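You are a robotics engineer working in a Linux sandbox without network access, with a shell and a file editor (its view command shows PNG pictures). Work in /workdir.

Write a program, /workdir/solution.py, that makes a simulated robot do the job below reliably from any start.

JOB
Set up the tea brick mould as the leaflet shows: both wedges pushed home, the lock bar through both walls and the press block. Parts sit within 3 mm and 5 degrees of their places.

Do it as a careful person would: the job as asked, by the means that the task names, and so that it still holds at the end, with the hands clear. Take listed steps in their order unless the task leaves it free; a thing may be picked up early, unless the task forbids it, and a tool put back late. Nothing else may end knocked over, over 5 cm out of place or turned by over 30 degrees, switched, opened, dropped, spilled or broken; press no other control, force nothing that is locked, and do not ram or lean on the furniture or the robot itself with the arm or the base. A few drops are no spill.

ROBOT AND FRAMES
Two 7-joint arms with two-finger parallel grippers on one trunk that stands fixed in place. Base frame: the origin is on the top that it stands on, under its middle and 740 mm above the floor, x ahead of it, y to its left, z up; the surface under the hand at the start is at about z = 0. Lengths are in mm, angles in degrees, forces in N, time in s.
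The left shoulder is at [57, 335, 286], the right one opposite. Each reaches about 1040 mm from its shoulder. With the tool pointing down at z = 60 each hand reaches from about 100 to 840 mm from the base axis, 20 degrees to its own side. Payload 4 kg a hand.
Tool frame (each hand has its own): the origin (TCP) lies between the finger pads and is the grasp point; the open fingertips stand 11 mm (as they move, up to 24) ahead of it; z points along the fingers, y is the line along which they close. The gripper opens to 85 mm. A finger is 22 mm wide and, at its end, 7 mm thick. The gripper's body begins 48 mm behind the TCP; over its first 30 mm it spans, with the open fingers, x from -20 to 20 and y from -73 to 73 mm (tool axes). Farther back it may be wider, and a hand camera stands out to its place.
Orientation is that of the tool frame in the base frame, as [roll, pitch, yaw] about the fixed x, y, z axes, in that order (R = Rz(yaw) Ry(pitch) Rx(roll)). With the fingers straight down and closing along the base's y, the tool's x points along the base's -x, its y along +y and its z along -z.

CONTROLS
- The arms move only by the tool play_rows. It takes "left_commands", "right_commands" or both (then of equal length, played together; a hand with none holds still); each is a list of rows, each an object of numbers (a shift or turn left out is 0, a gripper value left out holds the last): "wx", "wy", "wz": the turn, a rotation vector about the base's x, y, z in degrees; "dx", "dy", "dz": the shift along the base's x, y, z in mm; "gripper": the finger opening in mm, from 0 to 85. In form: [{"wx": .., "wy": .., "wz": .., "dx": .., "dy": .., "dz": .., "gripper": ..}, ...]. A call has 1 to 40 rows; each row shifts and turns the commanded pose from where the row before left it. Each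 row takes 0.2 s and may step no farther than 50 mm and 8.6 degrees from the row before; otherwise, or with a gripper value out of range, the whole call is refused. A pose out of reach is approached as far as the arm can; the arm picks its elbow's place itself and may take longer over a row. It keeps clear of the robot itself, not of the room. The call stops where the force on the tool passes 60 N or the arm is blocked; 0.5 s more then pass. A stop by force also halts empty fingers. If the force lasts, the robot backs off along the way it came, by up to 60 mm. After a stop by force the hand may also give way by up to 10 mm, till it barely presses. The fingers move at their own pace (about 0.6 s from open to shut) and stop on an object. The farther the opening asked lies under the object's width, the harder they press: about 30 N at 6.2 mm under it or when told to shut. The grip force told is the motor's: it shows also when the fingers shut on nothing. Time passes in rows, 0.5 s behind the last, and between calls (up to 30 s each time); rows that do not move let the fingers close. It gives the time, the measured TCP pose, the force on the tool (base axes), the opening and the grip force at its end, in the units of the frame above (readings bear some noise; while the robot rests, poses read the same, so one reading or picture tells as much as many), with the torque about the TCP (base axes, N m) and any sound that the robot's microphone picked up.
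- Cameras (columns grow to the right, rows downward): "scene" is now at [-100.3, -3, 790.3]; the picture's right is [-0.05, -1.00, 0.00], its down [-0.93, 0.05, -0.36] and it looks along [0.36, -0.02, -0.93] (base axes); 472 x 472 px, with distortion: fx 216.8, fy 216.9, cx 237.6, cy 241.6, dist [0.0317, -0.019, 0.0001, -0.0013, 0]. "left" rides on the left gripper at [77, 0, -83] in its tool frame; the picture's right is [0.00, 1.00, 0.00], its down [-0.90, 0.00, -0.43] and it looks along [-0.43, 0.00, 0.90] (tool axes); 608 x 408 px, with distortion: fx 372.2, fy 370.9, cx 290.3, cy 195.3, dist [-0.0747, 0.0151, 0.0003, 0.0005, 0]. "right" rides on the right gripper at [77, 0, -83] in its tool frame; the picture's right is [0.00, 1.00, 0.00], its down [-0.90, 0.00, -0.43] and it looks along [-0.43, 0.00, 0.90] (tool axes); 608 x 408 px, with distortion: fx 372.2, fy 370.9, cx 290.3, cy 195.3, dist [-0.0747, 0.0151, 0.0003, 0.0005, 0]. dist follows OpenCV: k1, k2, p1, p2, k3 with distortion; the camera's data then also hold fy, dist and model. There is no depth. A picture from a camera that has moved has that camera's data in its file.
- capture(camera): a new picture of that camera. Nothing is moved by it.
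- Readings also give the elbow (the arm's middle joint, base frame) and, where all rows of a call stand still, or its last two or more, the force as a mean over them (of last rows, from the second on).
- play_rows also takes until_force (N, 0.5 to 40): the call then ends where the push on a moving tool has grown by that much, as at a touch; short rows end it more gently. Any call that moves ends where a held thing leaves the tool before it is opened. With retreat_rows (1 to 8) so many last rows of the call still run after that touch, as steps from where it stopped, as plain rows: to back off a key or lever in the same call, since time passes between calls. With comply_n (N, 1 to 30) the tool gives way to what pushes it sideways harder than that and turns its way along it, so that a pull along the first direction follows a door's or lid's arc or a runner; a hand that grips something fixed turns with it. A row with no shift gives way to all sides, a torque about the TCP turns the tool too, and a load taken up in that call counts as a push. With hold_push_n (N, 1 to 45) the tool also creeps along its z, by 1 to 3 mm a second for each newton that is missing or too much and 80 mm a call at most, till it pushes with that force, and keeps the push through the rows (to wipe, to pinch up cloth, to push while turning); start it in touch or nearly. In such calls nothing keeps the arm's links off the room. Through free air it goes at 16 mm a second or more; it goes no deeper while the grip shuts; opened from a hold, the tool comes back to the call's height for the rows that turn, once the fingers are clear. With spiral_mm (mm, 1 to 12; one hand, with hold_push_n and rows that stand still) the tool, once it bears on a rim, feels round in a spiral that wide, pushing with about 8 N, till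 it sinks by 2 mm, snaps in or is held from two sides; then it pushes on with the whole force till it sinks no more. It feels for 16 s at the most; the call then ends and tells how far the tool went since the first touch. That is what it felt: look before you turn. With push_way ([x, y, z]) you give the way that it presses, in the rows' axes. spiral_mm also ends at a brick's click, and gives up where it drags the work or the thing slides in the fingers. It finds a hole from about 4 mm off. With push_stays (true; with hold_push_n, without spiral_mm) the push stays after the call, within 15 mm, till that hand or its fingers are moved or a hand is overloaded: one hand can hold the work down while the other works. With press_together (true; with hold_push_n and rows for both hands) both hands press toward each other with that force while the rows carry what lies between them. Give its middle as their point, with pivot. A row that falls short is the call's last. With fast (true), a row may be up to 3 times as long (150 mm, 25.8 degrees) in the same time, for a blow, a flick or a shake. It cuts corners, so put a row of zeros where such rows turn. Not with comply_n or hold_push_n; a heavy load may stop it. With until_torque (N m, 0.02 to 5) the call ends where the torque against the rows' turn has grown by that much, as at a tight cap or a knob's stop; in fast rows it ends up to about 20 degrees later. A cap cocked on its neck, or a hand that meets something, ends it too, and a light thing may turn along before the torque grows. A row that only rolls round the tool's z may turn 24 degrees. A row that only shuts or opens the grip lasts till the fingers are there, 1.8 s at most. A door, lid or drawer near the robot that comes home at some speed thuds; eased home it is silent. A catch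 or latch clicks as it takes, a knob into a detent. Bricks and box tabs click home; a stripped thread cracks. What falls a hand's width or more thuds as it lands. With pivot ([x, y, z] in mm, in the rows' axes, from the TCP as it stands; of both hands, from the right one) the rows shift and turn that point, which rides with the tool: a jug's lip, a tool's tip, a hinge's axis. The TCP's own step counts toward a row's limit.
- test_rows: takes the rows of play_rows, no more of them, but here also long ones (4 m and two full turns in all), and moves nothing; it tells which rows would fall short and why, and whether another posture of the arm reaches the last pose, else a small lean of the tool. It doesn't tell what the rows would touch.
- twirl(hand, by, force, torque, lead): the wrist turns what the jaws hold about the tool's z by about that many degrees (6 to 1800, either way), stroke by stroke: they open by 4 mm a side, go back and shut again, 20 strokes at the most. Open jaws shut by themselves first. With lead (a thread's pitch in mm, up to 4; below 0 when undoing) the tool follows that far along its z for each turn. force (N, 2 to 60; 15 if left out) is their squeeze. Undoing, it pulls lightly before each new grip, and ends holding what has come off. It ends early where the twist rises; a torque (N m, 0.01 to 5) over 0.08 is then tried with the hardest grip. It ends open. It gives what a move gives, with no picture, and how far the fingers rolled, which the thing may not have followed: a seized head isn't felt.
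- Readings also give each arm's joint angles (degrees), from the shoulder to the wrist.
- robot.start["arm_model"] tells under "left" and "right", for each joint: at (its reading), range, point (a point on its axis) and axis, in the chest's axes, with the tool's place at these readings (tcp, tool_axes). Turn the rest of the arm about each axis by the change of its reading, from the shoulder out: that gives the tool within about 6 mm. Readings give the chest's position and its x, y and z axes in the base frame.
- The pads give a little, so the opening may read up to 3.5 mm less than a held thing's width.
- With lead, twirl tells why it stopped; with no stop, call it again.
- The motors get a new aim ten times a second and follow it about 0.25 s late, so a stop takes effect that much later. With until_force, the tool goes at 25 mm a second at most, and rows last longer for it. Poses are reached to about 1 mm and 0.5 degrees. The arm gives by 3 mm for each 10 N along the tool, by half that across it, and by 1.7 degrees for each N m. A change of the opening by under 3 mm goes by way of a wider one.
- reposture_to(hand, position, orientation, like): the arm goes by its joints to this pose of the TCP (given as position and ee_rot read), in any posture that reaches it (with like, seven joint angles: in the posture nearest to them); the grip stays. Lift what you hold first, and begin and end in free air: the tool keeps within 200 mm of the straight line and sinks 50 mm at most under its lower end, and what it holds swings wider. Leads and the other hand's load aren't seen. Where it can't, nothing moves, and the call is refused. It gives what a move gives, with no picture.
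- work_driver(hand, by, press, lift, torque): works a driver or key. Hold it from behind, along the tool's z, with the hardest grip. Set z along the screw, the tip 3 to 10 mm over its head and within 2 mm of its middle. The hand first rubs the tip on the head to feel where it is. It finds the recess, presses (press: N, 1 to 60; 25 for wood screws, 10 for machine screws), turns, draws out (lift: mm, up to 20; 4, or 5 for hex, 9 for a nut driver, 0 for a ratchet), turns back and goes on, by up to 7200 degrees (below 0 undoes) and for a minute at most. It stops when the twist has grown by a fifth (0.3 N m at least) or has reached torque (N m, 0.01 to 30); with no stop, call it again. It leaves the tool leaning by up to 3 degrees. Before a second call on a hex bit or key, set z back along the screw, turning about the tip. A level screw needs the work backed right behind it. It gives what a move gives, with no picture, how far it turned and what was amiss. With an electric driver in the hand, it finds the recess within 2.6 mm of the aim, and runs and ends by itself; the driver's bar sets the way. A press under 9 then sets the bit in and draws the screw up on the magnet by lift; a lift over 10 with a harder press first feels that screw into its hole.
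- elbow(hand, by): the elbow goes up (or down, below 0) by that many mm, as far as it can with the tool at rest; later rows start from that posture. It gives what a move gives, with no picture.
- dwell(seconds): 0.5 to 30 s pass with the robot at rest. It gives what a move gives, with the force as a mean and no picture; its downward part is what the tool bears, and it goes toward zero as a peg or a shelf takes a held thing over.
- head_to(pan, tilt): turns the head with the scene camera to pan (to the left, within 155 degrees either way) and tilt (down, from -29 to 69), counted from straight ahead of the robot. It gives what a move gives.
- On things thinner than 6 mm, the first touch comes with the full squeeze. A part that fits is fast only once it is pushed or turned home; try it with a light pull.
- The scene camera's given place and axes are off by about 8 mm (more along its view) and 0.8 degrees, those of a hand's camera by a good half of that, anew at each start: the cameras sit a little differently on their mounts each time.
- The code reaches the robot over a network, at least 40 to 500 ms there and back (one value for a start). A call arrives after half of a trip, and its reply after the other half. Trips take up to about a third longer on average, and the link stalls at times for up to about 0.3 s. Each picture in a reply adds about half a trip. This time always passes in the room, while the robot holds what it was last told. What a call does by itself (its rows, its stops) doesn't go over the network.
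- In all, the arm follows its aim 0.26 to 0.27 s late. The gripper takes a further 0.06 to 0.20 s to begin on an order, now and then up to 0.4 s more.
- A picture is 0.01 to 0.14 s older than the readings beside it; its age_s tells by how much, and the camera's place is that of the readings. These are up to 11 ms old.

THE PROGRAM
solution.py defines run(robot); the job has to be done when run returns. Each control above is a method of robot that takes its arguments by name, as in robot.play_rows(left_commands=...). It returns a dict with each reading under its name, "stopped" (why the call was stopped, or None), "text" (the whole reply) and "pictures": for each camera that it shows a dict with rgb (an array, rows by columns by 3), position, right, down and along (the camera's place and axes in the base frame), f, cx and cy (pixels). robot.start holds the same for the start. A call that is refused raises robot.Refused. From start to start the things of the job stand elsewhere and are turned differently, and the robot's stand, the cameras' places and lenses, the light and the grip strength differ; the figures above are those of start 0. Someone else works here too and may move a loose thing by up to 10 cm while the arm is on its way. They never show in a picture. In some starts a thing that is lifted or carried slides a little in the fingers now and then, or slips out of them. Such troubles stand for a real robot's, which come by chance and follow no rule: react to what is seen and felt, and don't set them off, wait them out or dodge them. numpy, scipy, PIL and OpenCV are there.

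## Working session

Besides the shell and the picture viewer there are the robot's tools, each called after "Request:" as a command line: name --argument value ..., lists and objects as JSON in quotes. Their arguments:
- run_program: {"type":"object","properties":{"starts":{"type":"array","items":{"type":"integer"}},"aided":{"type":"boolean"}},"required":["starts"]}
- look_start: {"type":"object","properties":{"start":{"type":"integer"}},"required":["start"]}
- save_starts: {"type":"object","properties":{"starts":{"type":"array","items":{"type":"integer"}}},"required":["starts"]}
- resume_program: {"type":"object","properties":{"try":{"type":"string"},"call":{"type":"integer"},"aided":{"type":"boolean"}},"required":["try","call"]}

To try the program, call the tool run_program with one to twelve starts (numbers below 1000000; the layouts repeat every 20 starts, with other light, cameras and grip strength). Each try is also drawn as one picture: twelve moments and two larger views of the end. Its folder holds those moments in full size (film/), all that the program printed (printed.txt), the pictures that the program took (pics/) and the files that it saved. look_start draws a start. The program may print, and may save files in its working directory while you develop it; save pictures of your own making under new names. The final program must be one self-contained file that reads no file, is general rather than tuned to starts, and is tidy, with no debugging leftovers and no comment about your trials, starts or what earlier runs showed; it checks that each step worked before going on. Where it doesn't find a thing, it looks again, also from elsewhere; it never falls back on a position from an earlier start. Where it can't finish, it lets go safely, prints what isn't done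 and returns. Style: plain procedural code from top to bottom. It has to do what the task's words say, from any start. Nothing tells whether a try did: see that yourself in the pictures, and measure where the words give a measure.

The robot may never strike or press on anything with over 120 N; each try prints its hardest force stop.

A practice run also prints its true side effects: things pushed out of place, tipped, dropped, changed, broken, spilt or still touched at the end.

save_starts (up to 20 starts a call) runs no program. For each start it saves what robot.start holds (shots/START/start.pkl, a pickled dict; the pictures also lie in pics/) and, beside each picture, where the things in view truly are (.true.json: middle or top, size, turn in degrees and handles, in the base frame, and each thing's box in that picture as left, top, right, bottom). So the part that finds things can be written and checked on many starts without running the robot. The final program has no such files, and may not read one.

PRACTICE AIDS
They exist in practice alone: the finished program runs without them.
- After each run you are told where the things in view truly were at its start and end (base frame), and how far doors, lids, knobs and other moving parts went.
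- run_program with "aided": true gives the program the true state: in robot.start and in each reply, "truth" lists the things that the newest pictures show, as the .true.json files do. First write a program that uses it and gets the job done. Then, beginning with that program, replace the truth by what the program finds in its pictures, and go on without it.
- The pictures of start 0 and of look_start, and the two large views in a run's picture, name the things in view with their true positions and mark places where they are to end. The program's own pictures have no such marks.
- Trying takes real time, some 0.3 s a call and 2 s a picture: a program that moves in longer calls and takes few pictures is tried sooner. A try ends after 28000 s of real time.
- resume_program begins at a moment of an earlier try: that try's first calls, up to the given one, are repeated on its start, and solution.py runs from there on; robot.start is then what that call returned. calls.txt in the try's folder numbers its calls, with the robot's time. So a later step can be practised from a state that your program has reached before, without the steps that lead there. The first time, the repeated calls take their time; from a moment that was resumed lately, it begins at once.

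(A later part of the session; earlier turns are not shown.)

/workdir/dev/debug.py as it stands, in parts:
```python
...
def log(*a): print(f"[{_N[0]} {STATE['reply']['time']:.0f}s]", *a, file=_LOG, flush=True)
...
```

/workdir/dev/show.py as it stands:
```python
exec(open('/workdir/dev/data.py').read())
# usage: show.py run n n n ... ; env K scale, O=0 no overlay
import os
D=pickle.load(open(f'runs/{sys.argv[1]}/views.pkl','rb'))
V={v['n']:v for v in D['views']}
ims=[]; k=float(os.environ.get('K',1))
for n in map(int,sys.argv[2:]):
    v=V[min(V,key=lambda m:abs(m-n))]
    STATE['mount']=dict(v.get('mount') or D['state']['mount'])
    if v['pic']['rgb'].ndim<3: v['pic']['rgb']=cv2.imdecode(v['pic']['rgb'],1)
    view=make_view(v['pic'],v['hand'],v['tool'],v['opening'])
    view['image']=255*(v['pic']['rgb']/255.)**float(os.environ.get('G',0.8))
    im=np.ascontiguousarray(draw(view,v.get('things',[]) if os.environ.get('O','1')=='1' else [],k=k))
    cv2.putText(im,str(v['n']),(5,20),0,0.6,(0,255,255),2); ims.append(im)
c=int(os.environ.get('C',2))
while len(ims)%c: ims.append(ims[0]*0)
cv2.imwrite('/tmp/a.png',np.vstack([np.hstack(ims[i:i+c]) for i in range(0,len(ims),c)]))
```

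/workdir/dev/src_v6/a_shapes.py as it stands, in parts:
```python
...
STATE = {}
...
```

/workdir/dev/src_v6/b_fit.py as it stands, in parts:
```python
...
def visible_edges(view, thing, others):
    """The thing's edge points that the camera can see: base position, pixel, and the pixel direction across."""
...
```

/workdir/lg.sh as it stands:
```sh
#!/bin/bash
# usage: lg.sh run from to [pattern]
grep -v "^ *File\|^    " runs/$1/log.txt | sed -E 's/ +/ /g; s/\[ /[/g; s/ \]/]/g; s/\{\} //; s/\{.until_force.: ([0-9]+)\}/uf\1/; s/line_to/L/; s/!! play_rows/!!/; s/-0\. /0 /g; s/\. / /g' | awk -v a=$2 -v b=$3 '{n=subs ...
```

```bash
cd /workdir && export OMP_NUM_THREADS=1 OPENBLAS_NUM_THREADS=1 && O=0 python dev/show.py 032_start120 150 190 195 198 && sed -n 1,259p src/c_find.py
```

```text
# ---------------------------------------------------------------- finding things by colour and outline

# Colour against the mat's, in logarithms: the range of red over blue, of green over both, and of brightness.
COLOURS = {'mat': ((-0.09, 0.09), (-0.03, 0.025), (-1.0, 0.22)),
           'paper': ((0.14, 0.45), (-0.05, 0.04), (0.05, 1.2)),
           'bed': ((0.05, 0.36), (0.035, 0.12), (-1.6, -0.1)),
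           'plate': ((0.55, 1.25), (0.115, 0.24), (-0.7, 0.8)),
           'long wall': ((0.4, 1.0), (-0.035, 0.035), (-1.3, 0.3)),
           'short wall': ((0.4, 1.0), (-0.035, 0.035), (-1.3, 0.3)),
           'wedge': ((0.1, 0.95), (-0.17, -0.045), (-1.7, 0.3)),
           'press block': ((0.45, 1.0), (0.04, 0.115), (-0.8, 0.6)),
           'lock bar': ((0.14, 0.45), (-0.04, 0.03), (-0.4, 1.0))}
CELL = 5
FLOOR_PLAN = np.stack(np.meshgrid(np.arange(-100, 760, CELL), np.arange(-1000, 1000, CELL), [TABLE], indexing='ij'), -1)[:, :, 0]


def colour_share(view, name):
    """For each pixel, from 0 to 1, how well it has the named colour. The bluest large area is the mat."""
    if 'tones' not in view:
        red, green, blue = np.log(view['image'] + 4).transpose(2, 0, 1)
        tones = np.stack([red - blue, green - (red + blue) / 2, green], -1)
        lit = tones[green > np.log(70)]
        mat = lit[abs(lit[:, 0] - np.percentile(lit[:, 0], 15)) < 0.06]
        view['tones'] = (tones - np.median(mat, axis=0)).astype(np.float16)
    if name not in view:
        low, high = np.transpose(COLOURS[name])
        beyond = np.maximum(low - view['tones'], view['tones'] - high) / (0.06, 0.015, 0.15)
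        view[name] = np.clip(1 - beyond.max(2), 0, 1).astype(np.float16)
    return view[name].astype(np.float32)


def point_at(view, pixel, height):
    """The point at that height which the camera sees at the pixel."""
    flat = cv2.undistortPoints(np.array([[(pixel - view['middle']) / view['focal']]]), np.eye(3), view['distortion'])
    camera = camera_of(view)
    sight = camera[:3, :3] @ [*flat[0, 0], 1]
    return camera[:3, 3] + sight * (height - camera[2, 3]) / sight[2]


def outline(view, thing, corner, size):
    """Masks of the thing and of a ring around it, in a window of the picture."""
    mask = np.zeros(size, np.uint8)
    pixels = project(view, apply(thing['pose'], SHAPES[thing['kind']]['corners'])) - corner
    for solid in np.round(pixels * 16).astype(np.int32).reshape(-1, 8, 2):
        cv2.fillConvexPoly(mask, cv2.convexHull(solid), 1, shift=4)
    return mask, cv2.dilate(mask, np.ones((9, 9), np.uint8)) - mask


def best_outline(view, likeness, kind, pixel, yaws):
    """Near the pixel, the yaw and pixel at which the outline of an upright part fits best, and how well."""
    shape = SHAPES[kind]
    place = point_at(view, pixel, shape['centre'][2])
    scale = view['focal'][0] / (camera_of(view)[2, 3] - 60)
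    radius = int(scale * 1.1 * shape['radius']) + 6
    slack = radius // 3
    u, v = np.clip(pixel, 0, np.array(likeness.shape[::-1]) - 1)
    window = np.pad(likeness, radius + slack)[v:, u:][:2 * (radius + slack) + 1, :2 * (radius + slack) + 1]
    results = []
    for yaw in yaws:
        thing = dict(kind=kind, pose=frame(*place[:2], 0, yaw) @ shape['rests'][0])
        mask, ring = outline(view, thing, pixel - radius, (2 * radius + 1,) * 2)
        pattern = (mask / (mask.sum() + 1) - 0.7 * ring / (ring.sum() + 1)).astype(np.float32)
        _, score, _, shift = cv2.minMaxLoc(cv2.matchTemplate(window, pattern, cv2.TM_CCORR))
        results.append((score, yaw, np.add((u - slack, v - slack), shift)))
    return max(results, key=lambda result: result[0])


def guesses(view, kind, known):
    """Rough poses, with their merit, at which that kind of part may stand on a patch of its colour."""
    shape = SHAPES[kind]
    colour = colour_share(view, kind)
    likeness = (colour + 1 - colour_share(view, 'mat')) / 2
    for thing in known:
        colour[outline(view, thing, (0, 0), colour.shape)[0] > 0] = 0
    patches = (cv2.GaussianBlur(colour, (0, 0), 3 if kind == 'bed' else 1.2) > 0.45).astype(np.uint8)
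    _, _, stats, middles = cv2.connectedComponentsWithStats(patches)
    size = np.sort(np.ptp(shape['corners'], axis=0)) * view['focal'][0] / camera_of(view)[2, 3]
    fitting = (stats[:, 4] > 0.35 * size[0] * size[2]) & (stats[:, 2:4].max(1) < 2.5 * norm(size))
    found = []
    for middle in middles[1:][fitting[1:]]:
        score, yaw, pixel = best_outline(view, likeness, kind, middle.astype(int), range(0, 360, 12))
        if score > 0.35:
            score, yaw, pixel = best_outline(view, likeness, kind, pixel, range(yaw - 9, yaw + 10, 3))
            x, y, _ = point_at(view, pixel, shape['centre'][2])
            found.append((score, frame(x, y, 0, yaw) @ shape['rests'][0]))
    return found


def looks_right(views, thing):
    """How well, in its best picture, a thing has its own colour inside its outline and the mat around it."""
    best = 0
    for view in views:
        if in_picture(view, project(view, centre_of(thing)[None]))[0]:
            mask, ring = outline(view, thing, (0, 0), view['image'].shape[:2])
            own, around = (colour_share(view, name)[area > 0].sum() / (area.sum() + 1)
                           for name, area in ((thing['kind'], mask), ('mat', ring)))
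            best = max(best, min(1, own / 0.5) * min(1, around / 0.7) ** 2)
    return best


def own_colour(views, thing, others):
    """The share of a thing's visible surface that has its own colour, in its best picture."""
    points, best = apply(thing['pose'], SHAPES[thing['kind']]['surface']), 0
    for view in views:
        lifted = points + 0.5 * unit(camera_of(view)[:3, 3] - points)
        u, v = np.round(project(view, lifted[in_sight(view, [thing, *without(others, thing)], lifted)])).astype(int).T
        best = max(best, colour_share(view, thing['kind'])[v, u].sum() / (len(u) + 3))
    return best


def fit_either_way(views, thing, others, reach=0):
    """Fit a thing that stands on the table, also turned by half a turn if its two sides differ; tell how well it agrees.

    The evidence for the way it faces adds up from one look to the next.
    """
    results, others = [], without(others, thing)
    for yaw in (0, 180) if thing['kind'] in ('long wall', 'wedge') else (0,):
        trial = dict(thing, pose=thing['pose'] @ frame(yaw=yaw))
        fit(views, [trial], ON_TABLE, others, reach=reach)
        results.append((evidence(views, trial, others) + (0 if yaw else thing['facing']), trial['pose']))
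    thing['pose'] = max(results, key=lambda result: result[0])[1]
    thing['facing'] = np.ptp([result[0] for result in results])
    return agreement(views, thing, others)


def find(views, kind, known, least=0.58):
    """A thing of that kind that stands free on the mat and is not among the known ones; None if there is none."""
    rough = sorted((guess for view in views for guess in guesses(view, kind, known)), key=lambda guess: -guess[0])
    found = []
    for _, pose in rough[:20]:
        thing = dict(kind=kind, pose=pose, facing=0)
        if not any(overlaps(thing, other) for other in known):
            thing['score'] = fit_either_way(views, thing, known) * looks_right(views, thing)
            found.append(thing)
    found = [thing for thing in found if thing['score'] > least and not any(overlaps(thing, other) for other in known)]
    return max(found, key=lambda thing: thing['score'], default=None)


def map_table(views):
    """Note where the mat is bare, and put a steep ramp on the front edge of every leaflet."""
    cells = FLOOR_PLAN.reshape(-1, 3)
    bare, paper = np.zeros((2, *FLOOR_PLAN.shape[:2]), bool)
    for view in views:
        pixels = project(view, cells)
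        seen = in_picture(view, pixels).reshape(bare.shape)
        pixels = pixels.reshape(*bare.shape, 2)
        bare |= seen & (sample(colour_share(view, 'mat'), pixels) > 0.6)
        paper |= seen & (sample(colour_share(view, 'paper'), pixels) > 0.6)
    paper = cv2.morphologyEx(paper.astype(np.uint8), cv2.MORPH_CLOSE, np.ones((13, 13), np.uint8))
    paper = cv2.morphologyEx(paper & ~bare, cv2.MORPH_OPEN, np.ones((7, 13), np.uint8))
    paper[FLOOR_PLAN[..., 0] < 300] = 0
    columns = np.flatnonzero(paper.any(0))[::2]
    feet = FLOOR_PLAN[paper.argmax(0)[columns], columns] - (CELL / 2, 0, 0)
    ramp = [(0.5 * height, 0, height) for height in range(0, 280, 12)]
    STATE.update(bare=bare, leaflets=(feet[:, None] + ramp).reshape(-1, 3))


def map_strangers():
    """Note where the mat is covered by something other than the known things."""
    known = np.vstack([apply(thing['pose'], SHAPES[thing['kind']]['surface']) for thing in STATE['things']])
    covered = FLOOR_PLAN[ndimage.binary_opening(~STATE['bare'], np.ones((3, 3)))][:, :2]
    STATE['occupied'] = covered[KDTree(known[:, :2]).query(covered)[0] > 30]


# ---------------------------------------------------------------- finding a part that has fallen

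def lattice(low, high, spacing):
    return np.stack(np.meshgrid(*map(np.arange, low, high, [spacing] * 3), indexing='ij'), -1)


def colour_votes(view, kind, known, cells):
    """For each cell of space, from -1 to 1, how well the picture shows an unknown part of that kind there."""
    colour = colour_share(view, kind)
    fresh = np.ones(colour.shape, bool)
    for thing in known:
        if COLOURS[thing['kind']] == COLOURS[kind]:
            fresh &= outline(view, thing, (0, 0), colour.shape)[0] == 0
    size = np.sort(np.ptp(SHAPES[kind]['corners'], axis=0)) * view['focal'][0] / (camera_of(view)[2, 3] - 100)
    _, patches, stats, _ = cv2.connectedComponentsWithStats((fresh & (colour > 0.5)).astype(np.uint8))
    fresh &= (patches == 0) | (stats[patches, 4] < 3 * size[1] * size[2])
    by_pixel = colour * np.where(fresh, 2, 1.1) - 1
    votes = np.zeros(cells.shape[:3], np.float32)
    for layer, points in zip(votes, cells.reshape(len(cells), -1, 3)):
        seen = in_sight(view, known, points)
        u, v = np.round(project(view, points[seen])).astype(int).T
        layer.flat[seen] = by_pixel[v, u]
    return votes


def skin(kind, random):
    """Random points just under the surface of a part, from its centre, and the outward normals there."""
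    shape = SHAPES[kind]
    points = random.uniform(shape['corners'].min(0), shape['corners'].max(0), (3000, 3))
    normals = sum(np.outer(~inside(kind, points + 2 * way), way) for way in [*np.eye(3), *-np.eye(3)])
    keep = np.flatnonzero(inside(kind, points) & normals.any(1))[:150]
    return points[keep] - shape['centre'], normals[keep]


def likely_poses(views, kind, known, spot):
    """Poses near a spot in which a part covers most of its colour, the best first: random ones climb, and the worst drop out."""
    random, shape = np.random.default_rng(0), SHAPES[kind]
    reach = 1.3 * shape['radius'] + 30
    cells = lattice((*spot[:2] - reach, TABLE - 2), spot + reach, 3)
    votes = np.stack([colour_votes(view, kind, known, cells) for view in views], -1)
    votes[[0, -1]] = votes[:, [0, -1]] = votes[:, :, [0, -1]] = -2
    for thing in known:
        for layer, points in zip(votes, apply(inv(thing['pose']), cells)):
            layer[inside(thing['kind'], points.reshape(-1, 3), 1).reshape(layer.shape[:2])] = -2
    points, normals = skin(kind, random)
    sights = unit(np.array([camera_of(view)[:3, 3] - spot for view in views]))
    chances = np.maximum(votes.mean(3).ravel(), 1e-4) ** 2
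    places = random.choice(cells.reshape(-1, 3), 5000, p=chances / chances.sum())
    turns, merits = Rotation.random(len(places), random).as_matrix(), np.full(len(places), -np.inf)
    for stride in np.geomspace(20, 1, 100):
        new_places = places + random.normal(0, stride / 3, places.shape)
        new_turns = Rotation.from_rotvec(random.normal(0, stride, places.shape), degrees=True).as_matrix() @ turns
        filled = (new_places[:, None] + points @ new_turns.swapaxes(1, 2) - cells[0, 0, 0]) / 3
        x, y, z = np.clip(filled + 0.5, 0, np.array(cells.shape[:3]) - 1).astype(int).transpose(2, 0, 1)
        new_merits = (votes[x, y, z] * abs(normals @ (sights @ new_turns).swapaxes(1, 2))).sum((1, 2))
        better = new_merits > merits
        places[better], turns[better], merits[better] = new_places[better], new_turns[better], new_merits[better]
        keep = np.argsort(-merits)[:int(0.965 * len(merits))]
        places, turns, merits = places[keep], turns[keep], merits[keep]
    poses = np.tile(np.eye(4), (len(places), 1, 1))
    poses[:, :3, :3], poses[:, :3, 3] = turns, places - turns @ shape['centre']
    return poses


def turned_over(kind):
    """The turns of a part, in its own frame, after which it fills about the same box."""
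    corners = SHAPES[kind]['corners']
    size, middle = np.ptp(corners, axis=0), frame(*(corners.min(0) + corners.max(0)) / 2)
    return [moved(middle, 0, turn.as_rotvec(degrees=True)) @ inv(middle) for turn in Rotation.create_group('O')
            if abs(abs(turn.apply(size)) - size).max() < 3]


def best_of(views, kind, known, poses):
    """Fit a part freely from each of these poses; give the one that the pictures bear out best."""
    things = [dict(kind=kind, pose=pose, facing=8) for pose in poses]
    for thing in things:
        fit(views, [thing], ADRIFT, known, widths=(8, 5, 3, 2, 1.5))
    return max(things, key=lambda thing: evidence(views, thing, known) * min(1, own_colour(views, thing, known) / 0.5))


def find_anyhow(views, kind, known, spot):
    """The part of that kind near a spot, however it lies and whatever it rests on; None if there is none."""
    poses = []
    for pose in likely_poses(views, kind, known, spot):
        if all(max(map(norm, difference(pose, other))) > 8 for other in poses):
            poses.append(pose)
    thing = best_of(views, kind, known, poses[:25])
    poses = [thing['pose'] @ turn for turn in turned_over(kind)]
    if kind in ('short wall', 'lock bar'):  # alike on all sides, so whichever side is up is the top
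        poses = [max(poses, key=lambda pose: pose[2, 2])]
    thing = best_of(views, kind, known, poses)
    thing['score'] = agreement(views, thing, known) * min(1, own_colour(views, thing, known) / 0.3)
    return thing if thing['score'] > 0.6 and evidence(views, thing, known) > 30 else None
```

View /tmp/a.png

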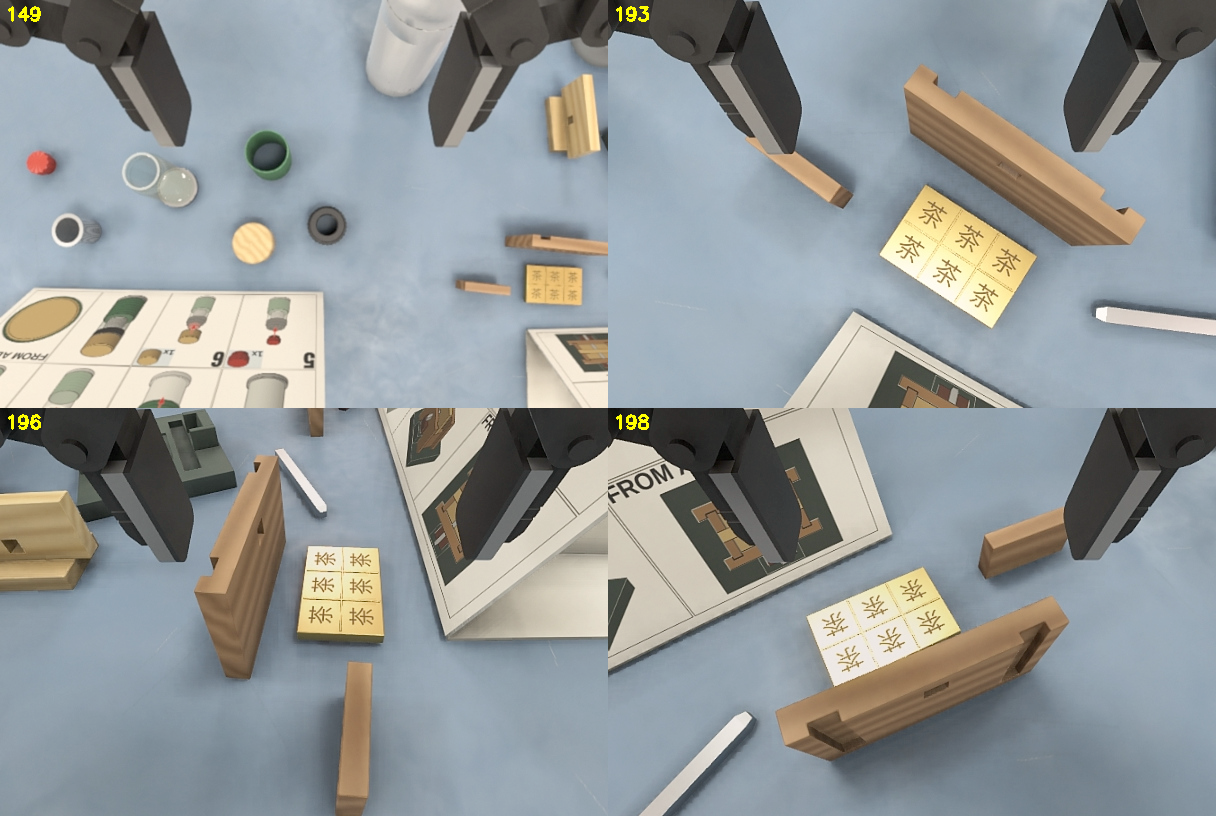

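```bash
cd /workdir && W=230 ./lg.sh 032_start123 0 999 "next_carry|SETBACK|check_mould|check_load|find_mould|!! rep" | grep -B8 -A6 SETBACK | head -50
```

```text
[204 538s] check_load 0.66 in_hand [-1 0.1 47.7 -169.7 0 89.9]
[204 538s] check_mould 0.78 bed [214 426.7 103.6] sh[0.5 -0.3 0 0 -0.1 -0.4] sh[-0.3 -0.4 0 0.1 0 -0.1]
[208 543s] check_load 0.71 in_hand [-1 0.1 47.7 -169.7 0 89.9]
[208 543s] check_mould 0.78 bed [214.1 426.9 103.5] sh[0.5 -0.3 0 0 -0.1 -0.4] sh[-0.3 -0.4 0 0.1 0 -0.1]
[222 573s] check_mould 0.85 bed [214 426.7 103.5] sh[0.6 0 0 0 -0.1 -0.4] sh[-0.5 -0.7 0 0.1 0 -0.1]
[222 573s] next_carry ==== wedge left grip [0 6.9 45.3 180 25 -90.] roll 0 op 56 cost 12.3 seat 14
[234 600s] check_load 0.63 in_hand [24 0.1 38.6 155 0 -90.]
[234 600s] check_mould 0.42 bed [213.9 427.8 105.3] sh[-0.6 -0.4 0 0.1 0 -0.1] we[-0.2 0.1 0 0 0 0.]
[234 600s] carry SETBACK the bed is not where it was
[238 607s] check_load 0.72 in_hand [23.2 0.1 38.8 157.3 0 -89.9]
[254 655s] find_mould True [214.3 426.8 -0.2 0 0 103.5]
[294 797s] next_carry ==== wedge left grip [0 6.9 45.3 180 24.9 -90.] roll 0 op 56 cost 14.3 seat 14
[306 833s] check_load 0.72 in_hand [26.1 0 38.3 154.9 0 -90.]
[306 833s] check_mould 0.63 bed [214.6 426.5 102.7] sh[-0.8 -0.7 0 0.1 0.1 -0.2] we[-0.2 0.1 0 0 0 0.]
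[309 839s] check_load 0.83 in_hand [26.6 0 38.2 153.4 0 -90.]
```

```bash
cd /workdir && export OMP_NUM_THREADS=1 OPENBLAS_NUM_THREADS=1 && W=230 ./lg.sh 032_start123 222 330 | grep -v "travel" | head -70; K=1.3 python dev/show.py 032_start123 234 306; sed -n 60,180p src/b_fit.py
```

```text
[222 573s] check_mould 0.85 bed [214 426.7 103.5] sh[0.6 0 0 0 -0.1 -0.4] sh[-0.5 -0.7 0 0.1 0 -0.1]
[222 573s] carry True
[222 573s] next_carry ==== wedge left grip [0 6.9 45.3 180 25 -90.] roll 0 op 56 cost 12.3 seat 14
[223 580s] set_fingers 55.8 -> 55.9 grip 0.0 F [-0.5, -0.3, 0.5]
[225 582s] fit_either_way wedge 0.74 [273.8 605.3 -0.2 0 0 166.6]
[226 584s] L (5,) uf6 err [0.9 0.6 -0.8 0 -0.1 0.1] F [0.6, -0.8, 0.3] op 55.9
[227 588s] L (5,) uf6 err [-0.3 -2.3 1.1 0 0 0.] F [0.5, 0.1, 0.8] op 55.9
[228 589s] L (5,) uf6 err [0.4 1 -0.3 0 -0.1 0.1] F [-0.3, -0.1, 0.4] op 55.9
[229 590s] set_fingers 0.0 -> 40.1 grip 31.1 F [-0.4, 0.5, 0.9]
[230 593s] L (5,) uf12 err [0.1 1.3 -0.8 0 -0.1 0.] F [0.2, 0.1, -0.6] op 40.1
[230 593s] pick True
[231 596s] L () err [-0.5 1.2 -0.8 0 0 0.] F [-0.3, -0.4, -0.5] op 40.1
[234 600s] check_load 0.63 in_hand [24 0.1 38.6 155 0 -90.]
[234 600s] check_mould 0.42 bed [213.9 427.8 105.3] sh[-0.6 -0.4 0 0.1 0 -0.1] we[-0.2 0.1 0 0 0 0.]
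[234 600s] carry SETBACK the bed is not where it was
[235 602s] L (5,) uf12 err [-0.3 0 0 0 0.1 0.1] F [-0.2, 0.8, -0.1] op 40.1
[236 605s] L () err [-3 -0.6 -0.5 0 0 0.] F [-1.2, -0.6, -0.4] op 40.1
[238 607s] check_load 0.72 in_hand [23.2 0.1 38.8 157.3 0 -89.9]
[239 612s] L (5,) uf4 err [-1.4 0.9 0.3 -0.1 0.3 0.2] F [1.1, -0.2, -0.3] op 40.1
[240 612s] !! touch [0.7, -0.2, 0.5] []
[240 614s] L (1,) uf3 err [-0.5 1.1 6.3 -0.2 0.3 0.2] F [0.7, -0.2, 0.5] op 40.1
[241 616s] set_fingers 46.8 -> 47.0 grip 0.2 F [-0.3, 0.5, 0.1]
[242 621s] L (5,) uf12 err [-0.6 0.8 0.3 0.1 0 0.] F [-1.2, -0.2, 0.0] op 47.0
[243 624s] L () err [-0.4 0.1 -0.1 0 0 0.] F [-0.6, -0.3, -0.6] op 47.0
[244 625s] set_fingers 85.0 -> 85.0 grip 0.1 F [-0.8, 0.5, 0.3]
[250 645s] set_fingers 85.0 -> 85.6 grip 0.0 F [0.0, 0.7, 0.2]
[254 655s] find_mould True [214.3 426.8 -0.2 0 0 103.5]
[282 762s] L () err [0.7 -1.1 1.6 -0.2 0.2 0.1] F [0.1, 0.1, 0.5] op 85.6
[284 766s] L () err [-0.6 1.3 -3.3 0.1 0 -0.] F [0.1, 0.0, -0.5] op 85.6
[287 775s] L () err [-2 1.6 -0.4 -0.2 0.3 0.1] F [-0.7, 0.5, -0.2] op 85.6
[289 782s] L () err [1.9 0 -2.6 -0.2 0.1 0.3] F [0.3, -0.7, -0.1] op 85.0
[294 797s] look_again 
[294 797s] next_carry ==== wedge left grip [0 6.9 45.3 180 24.9 -90.] roll 0 op 56 cost 14.3 seat 14
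[295 806s] set_fingers 55.8 -> 56.2 grip 0.1 F [-0.4, -0.5, -1.0]
[297 815s] fit_either_way wedge 0.79 [274.2 606.1 -0.6 0.1 0.1 166.7]
[298 817s] L (5,) uf6 err [-0.2 0.1 0.1 0.2 -0.1 0.2] F [-0.7, 0.2, 0.7] op 56.2
[299 820s] L (5,) uf6 err [-0.4 0.7 0 -0.1 0.2 0.2] F [0.0, 0.4, -0.3] op 56.2
[300 822s] L (5,) uf6 err [-0.5 -0.7 0.2 -0.1 0.2 0.2] F [0.0, 0.4, 0.6] op 56.2
[301 823s] set_fingers 0.0 -> 40.3 grip 30.3 F [-0.4, -0.2, -0.4]
[302 826s] L (5,) uf12 err [0.7 1.1 -0.1 0 0 0.] F [-0.3, -0.3, -0.4] op 40.3
[302 826s] pick True
[303 829s] L () err [-0.7 0.4 -2.5 0 0 0.] F [-0.5, -0.5, -0.9] op 40.3
[306 833s] check_load 0.72 in_hand [26.1 0 38.3 154.9 0 -90.]
[306 833s] check_mould 0.63 bed [214.6 426.5 102.7] sh[-0.8 -0.7 0 0.1 0.1 -0.2] we[-0.2 0.1 0 0 0 0.]
[307 835s] L (4,) uf5 err [-0.5 -0.1 0.1 0.1 0.2 0.2] F [0.6, 0.0, -0.7] op 40.3
[308 839s] L (4,) uf5 err [-0.4 -0.2 -0.1 0.1 0.2 0.2] F [0.4, 0.4, -0.3] op 40.3
[309 839s] check_load 0.83 in_hand [26.6 0 38.2 153.4 0 -90.]
[309 839s] check_mould 0.70 bed [214.7 426.4 103.] sh[-0.7 -1.2 0 0.1 -0.1 0.2] we[-0.2 0.1 0 0 0 0.]
[310 841s] L (1,) uf4 err [-0.3 -0.8 0.2 0.1 0.1 -0.] F [1.5, 0.6, -0.8] op 40.3
[311 843s] L (1,) uf4 err [-0.6 -0.5 -0.6 0.1 0.1 -0.] F [0.8, -0.1, -0.1] op 40.3
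[312 845s] set_fingers 46.8 -> 47.8 grip 0.1 F [0.9, -0.2, 0.3]
[313 848s] L (5,) uf12 err [0.5 -0.2 2.2 0 0 0.] F [0.2, -0.3, -0.7] op 47.8
[314 850s] L () err [-0.7 1.2 -1 0 0 -0.] F [-0.5, 0.6, -0.3] op 47.8
[315 852s] set_fingers 0.0 -> 0.1 grip 24.9 F [-0.4, 0.5, 0.3]
[316 854s] L (5,) uf5 err [0.7 0.3 -2 0 0 -0.] F [1.7, 0.9, -0.8] op 0.1
[317 854s] !! touch [-0.8, -0.7, 2.2] []
[317 858s] L (2,) uf28 err [-1.4 -0.8 13.7 0 0.1 -0.] F [-0.8, -0.7, 2.2] op 0.1
[318 860s] L (3,) err [1.6 -0.1 -0.9 0 0 -0.] F [0.1, 0.3, -0.4] op 0.1
[319 860s] !! touch [-0.4, -0.1, 0.1] []
[319 862s] L (1,) uf4 err [0 0.5 3.4 0 0 -0.] F [-0.4, -0.1, 0.1] op 0.1
[320 865s] L (5,) uf12 err [1.1 0.3 -1.3 0 -0.1 0.] F [-0.8, 1.1, -0.7] op 0.1
[321 865s] check_mould 0.60 bed [214.6 426.7 103.] sh[-0.7 -1 0 0.1 -0.1 0.3] we[-0.2 0.1 0 0 0 0.]
[321 865s] carry True
[321 865s] next_carry ==== press block right grip [-5 0 61.8 180 -20 0.] roll 0 op 30 cost 0.9 seat 0
[322 871s] L () err [0.1 -1.4 -2.7 -0.1 0.1 -0.1] F [0.7, 0.4, 0.2] op 0.1
[324 877s] set_fingers 29.7 -> 29.7 grip 0.1 F [0.9, 0.4, 0.6]
[327 886s] L () err [0.9 -0.4 -0.7 0.1 0.1 0.] F [-0.8, -0.2, 0.2] op 29.7
[328 886s] fit_either_way press block 0.94 [126.3 139.3 -0.2 0 0 147.]
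[329 888s] L (5,) uf6 err [0.4 0 1.3 0.1 0.1 0.] F [0.5, 0.5, -0.3] op 29.7
[330 892s] L (5,) uf6 err [-0.9 -0.8 -0.6 0.1 0.1 0.] F [-0.3, 0.0, -0.1] op 29.7
    """The indices of those points that neither the fingers nor the things hide from the camera."""
    eye = camera_of(view)[:3, 3]
    sights = unit(points - eye)
    seen = in_picture(view, project(view, points))
    seen[seen] = ~behind_fingers(view, points[seen])
    for thing in things:
        shape, way = SHAPES[thing['kind']], centre_of(thing) - eye
        near = seen & (way @ way - (sights @ way) ** 2 < shape['radius'] ** 2)
        if near.any():
            seen[near] = ~hidden(shape['planes'], thing['pose'], eye, points[near])
    return np.flatnonzero(seen)


def visible_edges(view, thing, others):
    """The thing's edge points that the camera can see: base position, pixel, and the pixel direction across."""
    points, ways, outs = SHAPES[thing['kind']]['edges']
    keep = in_sight(view, [thing, *without(others, thing)], apply(thing['pose'], points + 0.1 * outs))
    world = apply(thing['pose'], points[keep])
    pixels = project(view, world)
    along = unit(project(view, apply(thing['pose'], points[keep] + ways[keep])) - pixels)
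    return world, pixels, along[:, ::-1] * [1, -1]


def nearest_edges(view, pixels, across, width):
    """Look across each expected edge for a real one: its offset in pixels, and how clear it is (0 to 1)."""
    steps = np.arange(-width - 1.5, width + 1.51, 0.5)
    lines = pixels[:, None] + steps[:, None] * across[:, None]
    along = (across[:, ::-1] * [1, -1])[:, None]
    profile = np.mean([sample(view['image'], lines + shift * along) for shift in (-1.5, 0, 1.5)], axis=0)
    slope = norm(profile[:, 2:] - profile[:, :-2], axis=2)
    before, here, after = slope[:, :-2], slope[:, 1:-1], slope[:, 2:]
    steps = steps[2:-2]
    merit = np.where((here >= before) & (here > after), np.sqrt(here) * np.exp(-0.5 * (steps / width) ** 2), 0)
    best = np.arange(len(merit)), merit.argmax(1)
    bend = np.minimum(before[best] - 2 * here[best] + after[best], -1e-6)
    offsets = steps[best[1]] + np.clip(0.25 * (before[best] - after[best]) / bend, -0.5, 0.5)
    return offsets, np.clip((here[best] / view['faint'] - 1) / 2, 0, 1) * (merit[best] > 0)


def best_shift(view, pixels, across, reach):
    """The shift of up to `reach` pixels that lays most of the expected edges on real ones."""
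    down, right = np.gradient(cv2.GaussianBlur(view['image'], (0, 0), 1) / view['faint'], axis=(0, 1))
    steps = np.arange(-reach, reach + 1, 2)
    shifts = np.stack(np.meshgrid(steps, steps), -1).reshape(-1, 2)
    some = slice(None, None, len(pixels) // 200 + 1)
    u, v = np.clip(pixels[some] + shifts[:, None] + 0.5, 0, np.array(view['image'].shape[1::-1]) - 1).astype(int).T
    slope = norm(right[v, u] * across[some, None, :1] + down[v, u] * across[some, None, 1:], axis=2)
    return shifts[np.argmax(np.tanh(slope / 3).mean(0) * (1 - 0.15 * norm(shifts, axis=1) / reach))]


def motion_rates(gradients, points, about):
    """How pixel offsets change with a small shift (mm) and turn (degrees) in the frame `about`."""
    turning = np.radians(np.cross(points - about[:3, 3], gradients))
    return np.hstack([gradients @ about[:3, :3], turning @ about[:3, :3]])


def small_motion(step):
    return moved(np.eye(4), step[:3], step[3:])


def fit(views, things, spread, others=(), axes=np.eye(4), widths=(5, 3, 2, 1.5), reach=0, calibrate=False):
    """Move the things till their edges lie on those in the pictures.

    `spread` tells how far off each may be: three shifts and three turns along `axes`.
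    `reach` is how many pixels away they are first sought. With `calibrate`, the mounts of the hand cameras are fitted too.
    """
    spreads = np.concatenate([spread] * len(things) + [(6, 6, 6, 1, 1, 1)] * len(HANDS))
    total = np.zeros(len(spreads))
    for width in widths:
        pivots = [moved(axes, centre_of(thing) - axes[:3, 3]) for thing in things]
        rates, offsets, weights = [np.zeros((0, len(total)))], [[]], [[]]
        for view, (index, thing) in itertools.product(views, enumerate(things)):
            world, pixels, across = visible_edges(view, thing, [*things, *without(others, *things)])
            if len(world) < 5:
                continue
            shift = best_shift(view, pixels, across, reach) if reach else np.zeros(2)
            offset, clear = nearest_edges(view, pixels + shift, across, width)
            gradients = np.stack([((project(view, world + way) - pixels) * across).sum(1) for way in np.eye(3)], 1)
            rate = np.zeros((len(world), len(total) // 6, 6))
            rate[:, index] = motion_rates(gradients, world, pivots[index])
            if calibrate:
                rate[:, len(things) + HANDS.index(view['hand'])] = -motion_rates(gradients, world, camera_of(view))
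            rates.append(rate.reshape(len(world), -1))
            offsets.append(offset + across @ shift)
            weights.append(clear)
        rates, offsets, weights = np.vstack(rates), np.concatenate(offsets), np.concatenate(weights)
        step = np.zeros(len(total))
        for scale in np.geomspace(width + reach, max(0.4, width / 5), 6):
            trust = weights / (1 + ((offsets - rates @ step) / scale) ** 2) ** 2
            step = np.linalg.solve(rates.T * trust @ rates + np.diag(spreads ** -2.0),
                                   rates.T * trust @ offsets - total / spreads ** 2)
        total, reach = total + step, 0
        step = step.reshape(-1, 6)
        for thing, pivot, change in zip(things, pivots, step):
            put(thing, pivot @ small_motion(change) @ inv(pivot) @ thing['pose'])
        for hand, change in zip(HANDS, step[len(things):]):
            STATE['mount'][hand] = STATE['mount'][hand] @ small_motion(change)


def edges_shown(views, thing, others):
    """For each expected edge point of a thing, from 0 to 1, how well the pictures show it."""
    shown = []
    for view in views:
        world, pixels, across = visible_edges(view, thing, others)
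        if len(world):
            offset, clear = nearest_edges(view, pixels, across, 1.5)
            shown.extend(np.minimum(2 * clear, 1) * np.exp(-0.5 * (offset / 0.8) ** 2))
    return np.array(shown)


def agreement(views, thing, others=()):
    """The share of a thing's expected edges that the pictures do show."""
    shown = edges_shown(views, thing, others)
    return shown.sum() / (len(shown) + 5)


def evidence(views, thing, others):
    """Edges that are there count for a pose, and those that are missing count against it."""
    return (edges_shown(views, thing, others) - 0.4).sum()
```

View /tmp/a.png

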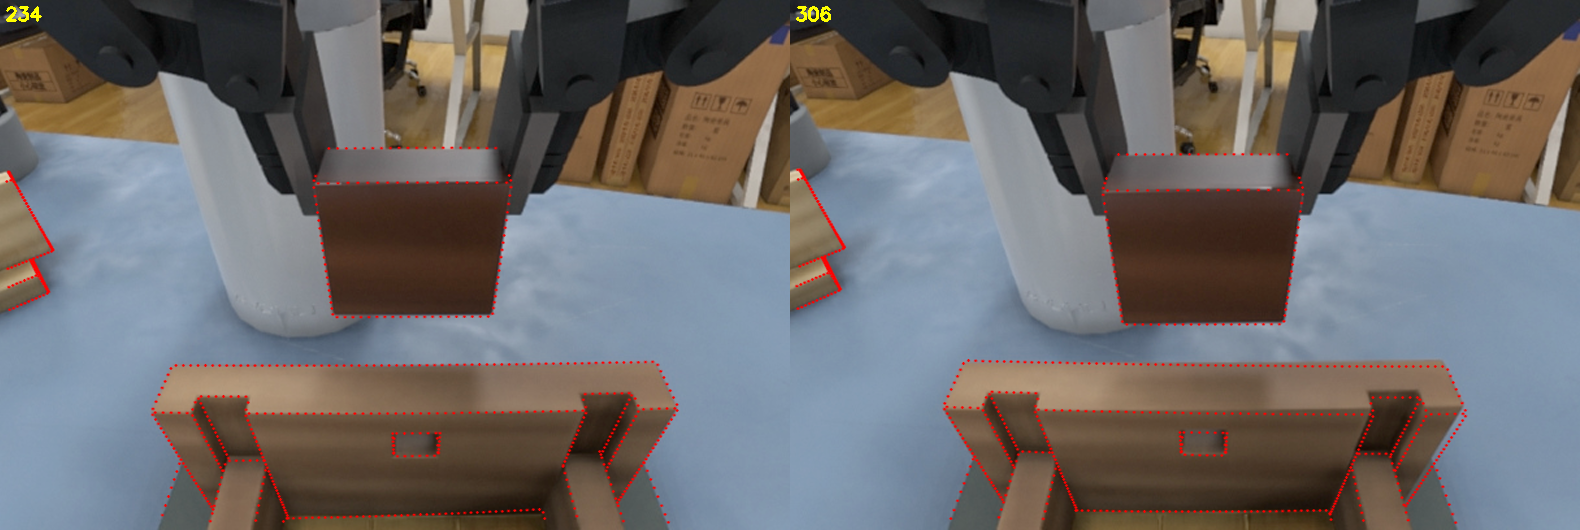

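```bash
cd /workdir && grep -c "" runs/02[4-9]*/printed.txt runs/03*/printed.txt >/dev/null; grep -h "Setback" runs/02[2-9]*/printed.txt runs/032*/printed.txt | sort | uniq -c | sort -rn; grep -l "the bed is not where" runs/*/printed.txt; for r in runs/02[79]*_start* runs/032*; do echo -n "$(basename $r) "; grep -o "check_mould 0\.[0-9]*" $r/log.txt | cut -d' ' -f2 | sort -n | head -4 | tr '\n' ' '; echo; done
```

```text
     66 Setback: deliberate drop
     14 Setback: the wedge lay where no grip brings it to its seat
     13 Setback: the short wall lay where no grip brings it to its seat
     13 Setback: the left arm cannot go there: it found no way there; nothing moved
     12 Setback: the lock bar lay where no grip brings it to its seat
     11 Setback: the plate slipped out of the fingers
      9 Setback: the short wall slipped out of the fingers
      9 Setback: no grip brings the long wall to its seat
      8 Setback: the fingers did not close on the plate
      7 Setback: the plate lay where no grip brings it to its seat
      6 Setback: no loose plate is to be seen
      6 Setback: no grip brings the plate to its seat
      5 Setback: the long wall is not where it was
      5 Setback: no free way for the left hand
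      4 Setback: the wedge is not where it was
      4 Setback: the plate does not go in
      4 Setback: no grip brings the short wall to its seat
      3 Setback: the press block slipped out of the fingers
      3 Setback: the lock bar slipped out of the fingers
      2 Setback: the wedge slipped out of the fingers
      2 Setback: the long wall slipped out of the fingers
      2 Setback: the long wall does not go in
      2 Setback: the fingers did not close on the long wall
      1 Setback: the wedge does not go in
      1 Setback: the right arm cannot go there: it found no way there; nothing moved
      1 Setback: the press block has shifted in the fingers
      1 Setback: the long wall lay where no grip brings it to its seat
      1 Setback: the long wall does not get to its seat
      1 Setback: the fingers met something on their way to the long wall
      1 Setback: the bed is not where it was
runs/016_start7/printed.txt
runs/032_start123/printed.txt
027_start80 0.69 0.70 0.71 0.71 
027_start81 0.70 0.74 0.75 0.76 
027_start82 0.75 0.75 0.78 0.78 
027_start83 0.74 0.76 0.78 0.78 
027_start84 0.75 0.76 0.76 0.79 
027_start85 0.74 0.75 0.76 0.77 
027_start86 0.80 0.80 0.81 0.82 
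027_start87 0.71 0.72 0.73 0.74 
027_start88 0.72 0.73 0.74 0.74 
027_start89 0.72 0.72 0.73 0.73 
029_start90 0.75 0.76 0.78 0.78 
029_start91 0.72 0.74 0.75 0.77 
029_start92 0.72 0.74 0.76 0.77 
029_start93 0.76 0.78 0.80 0.80 
029_start94 0.70 0.71 0.72 0.72 
029_start95 0.73 0.74 0.74 0.75 
029_start96 0.74 0.75 0.77 0.78 
029_start97 0.69 0.73 0.75 0.76 
029_start98 0.67 0.69 0.70 0.73 
029_start99 0.63 0.71 0.72 0.72 
032_start120 
032_start121 0.62 0.72 0.73 0.75 
032_start122 0.71 0.74 0.74 0.75 
032_start123 0.42 0.60 0.63 0.70 
032_start124 0.72 0.77 0.77 0.78 
032_start125 0.74 0.74 0.74 0.77 
032_start126 0.73 0.73 0.74 0.74 
032_start127 0.74 0.74 0.74 0.74 
032_start128 0.71 0.73 0.74 0.75 
032_start129 0.72 0.74 0.74 0.75 
```

```bash
cd /workdir && export OMP_NUM_THREADS=1 OPENBLAS_NUM_THREADS=1 && cat > dev/t13.py <<'E'
exec(open('/workdir/dev/data.py').read())
import re,os,warnings; warnings.simplefilter('ignore')
rows=[]
for run in sys.argv[1:]:
    D=pickle.load(open(f'{run}/views.pkl','rb')); V={v['n']:v for v in D['views']}
    for m in re.finditer(r'\[(\d+) \d+s\] check_mould ([\d.]+)',open(f'{run}/log.txt').read()):
        v=V[int(m[1])]; STATE['mount']=v['mount']
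        view=dict(hand=v['hand'],tool=v['tool'],opening=v['opening'],image=np.zeros((408,608,3)),focal=np.array([v['pic']['f'],v['pic']['fy']]),middle=np.array([v['pic']['cx'],v['pic']['cy']]),distortion=np.array(v['pic']['dist']))
        rows.append((len(visible_edges(view,v['things'][0],v['things'])[0]),float(m[2]),os.path.basename(run),int(m[1])))
rows.sort(); print(len(rows)); print(*rows[:30],sep='\n'); print(np.percentile([r[0] for r in rows],[5,10,25,50]))
E
python dev/t13.py runs/029_start* runs/032_start* runs/027_start*
```

```text
829
(15, 0.42, '032_start123', 234)
(15, 0.6, '032_start123', 321)
(15, 0.63, '032_start123', 306)
(15, 0.74, '027_start83', 290)
(16, 0.76, '027_start83', 305)
(28, 0.7, '032_start123', 309)
(28, 0.84, '027_start83', 293)
(30, 0.83, '027_start82', 196)
(31, 0.85, '032_start122', 198)
(35, 0.84, '032_start122', 210)
(38, 0.87, '032_start128', 215)
(39, 0.84, '027_start82', 208)
(40, 0.8, '029_start93', 273)
(42, 0.84, '027_start89', 170)
(42, 0.86, '032_start129', 167)
(43, 0.8, '029_start92', 170)
(44, 0.89, '029_start99', 215)
(45, 0.71, '032_start122', 195)
(45, 0.86, '027_start82', 193)
(45, 0.9, '029_start92', 199)
(46, 0.8, '027_start85', 192)
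(46, 0.9, '029_start91', 167)
(47, 0.78, '032_start125', 200)
(59, 0.84, '029_start98', 391)
(60, 0.86, '027_start83', 178)
(61, 0.85, '032_start122', 141)
(72, 0.91, '029_start99', 212)
(74, 0.87, '027_start83', 231)
(74, 0.89, '029_start92', 213)
(77, 0.78, '032_start122', 144)
[ 84.   99.8 163.  286. ]
```

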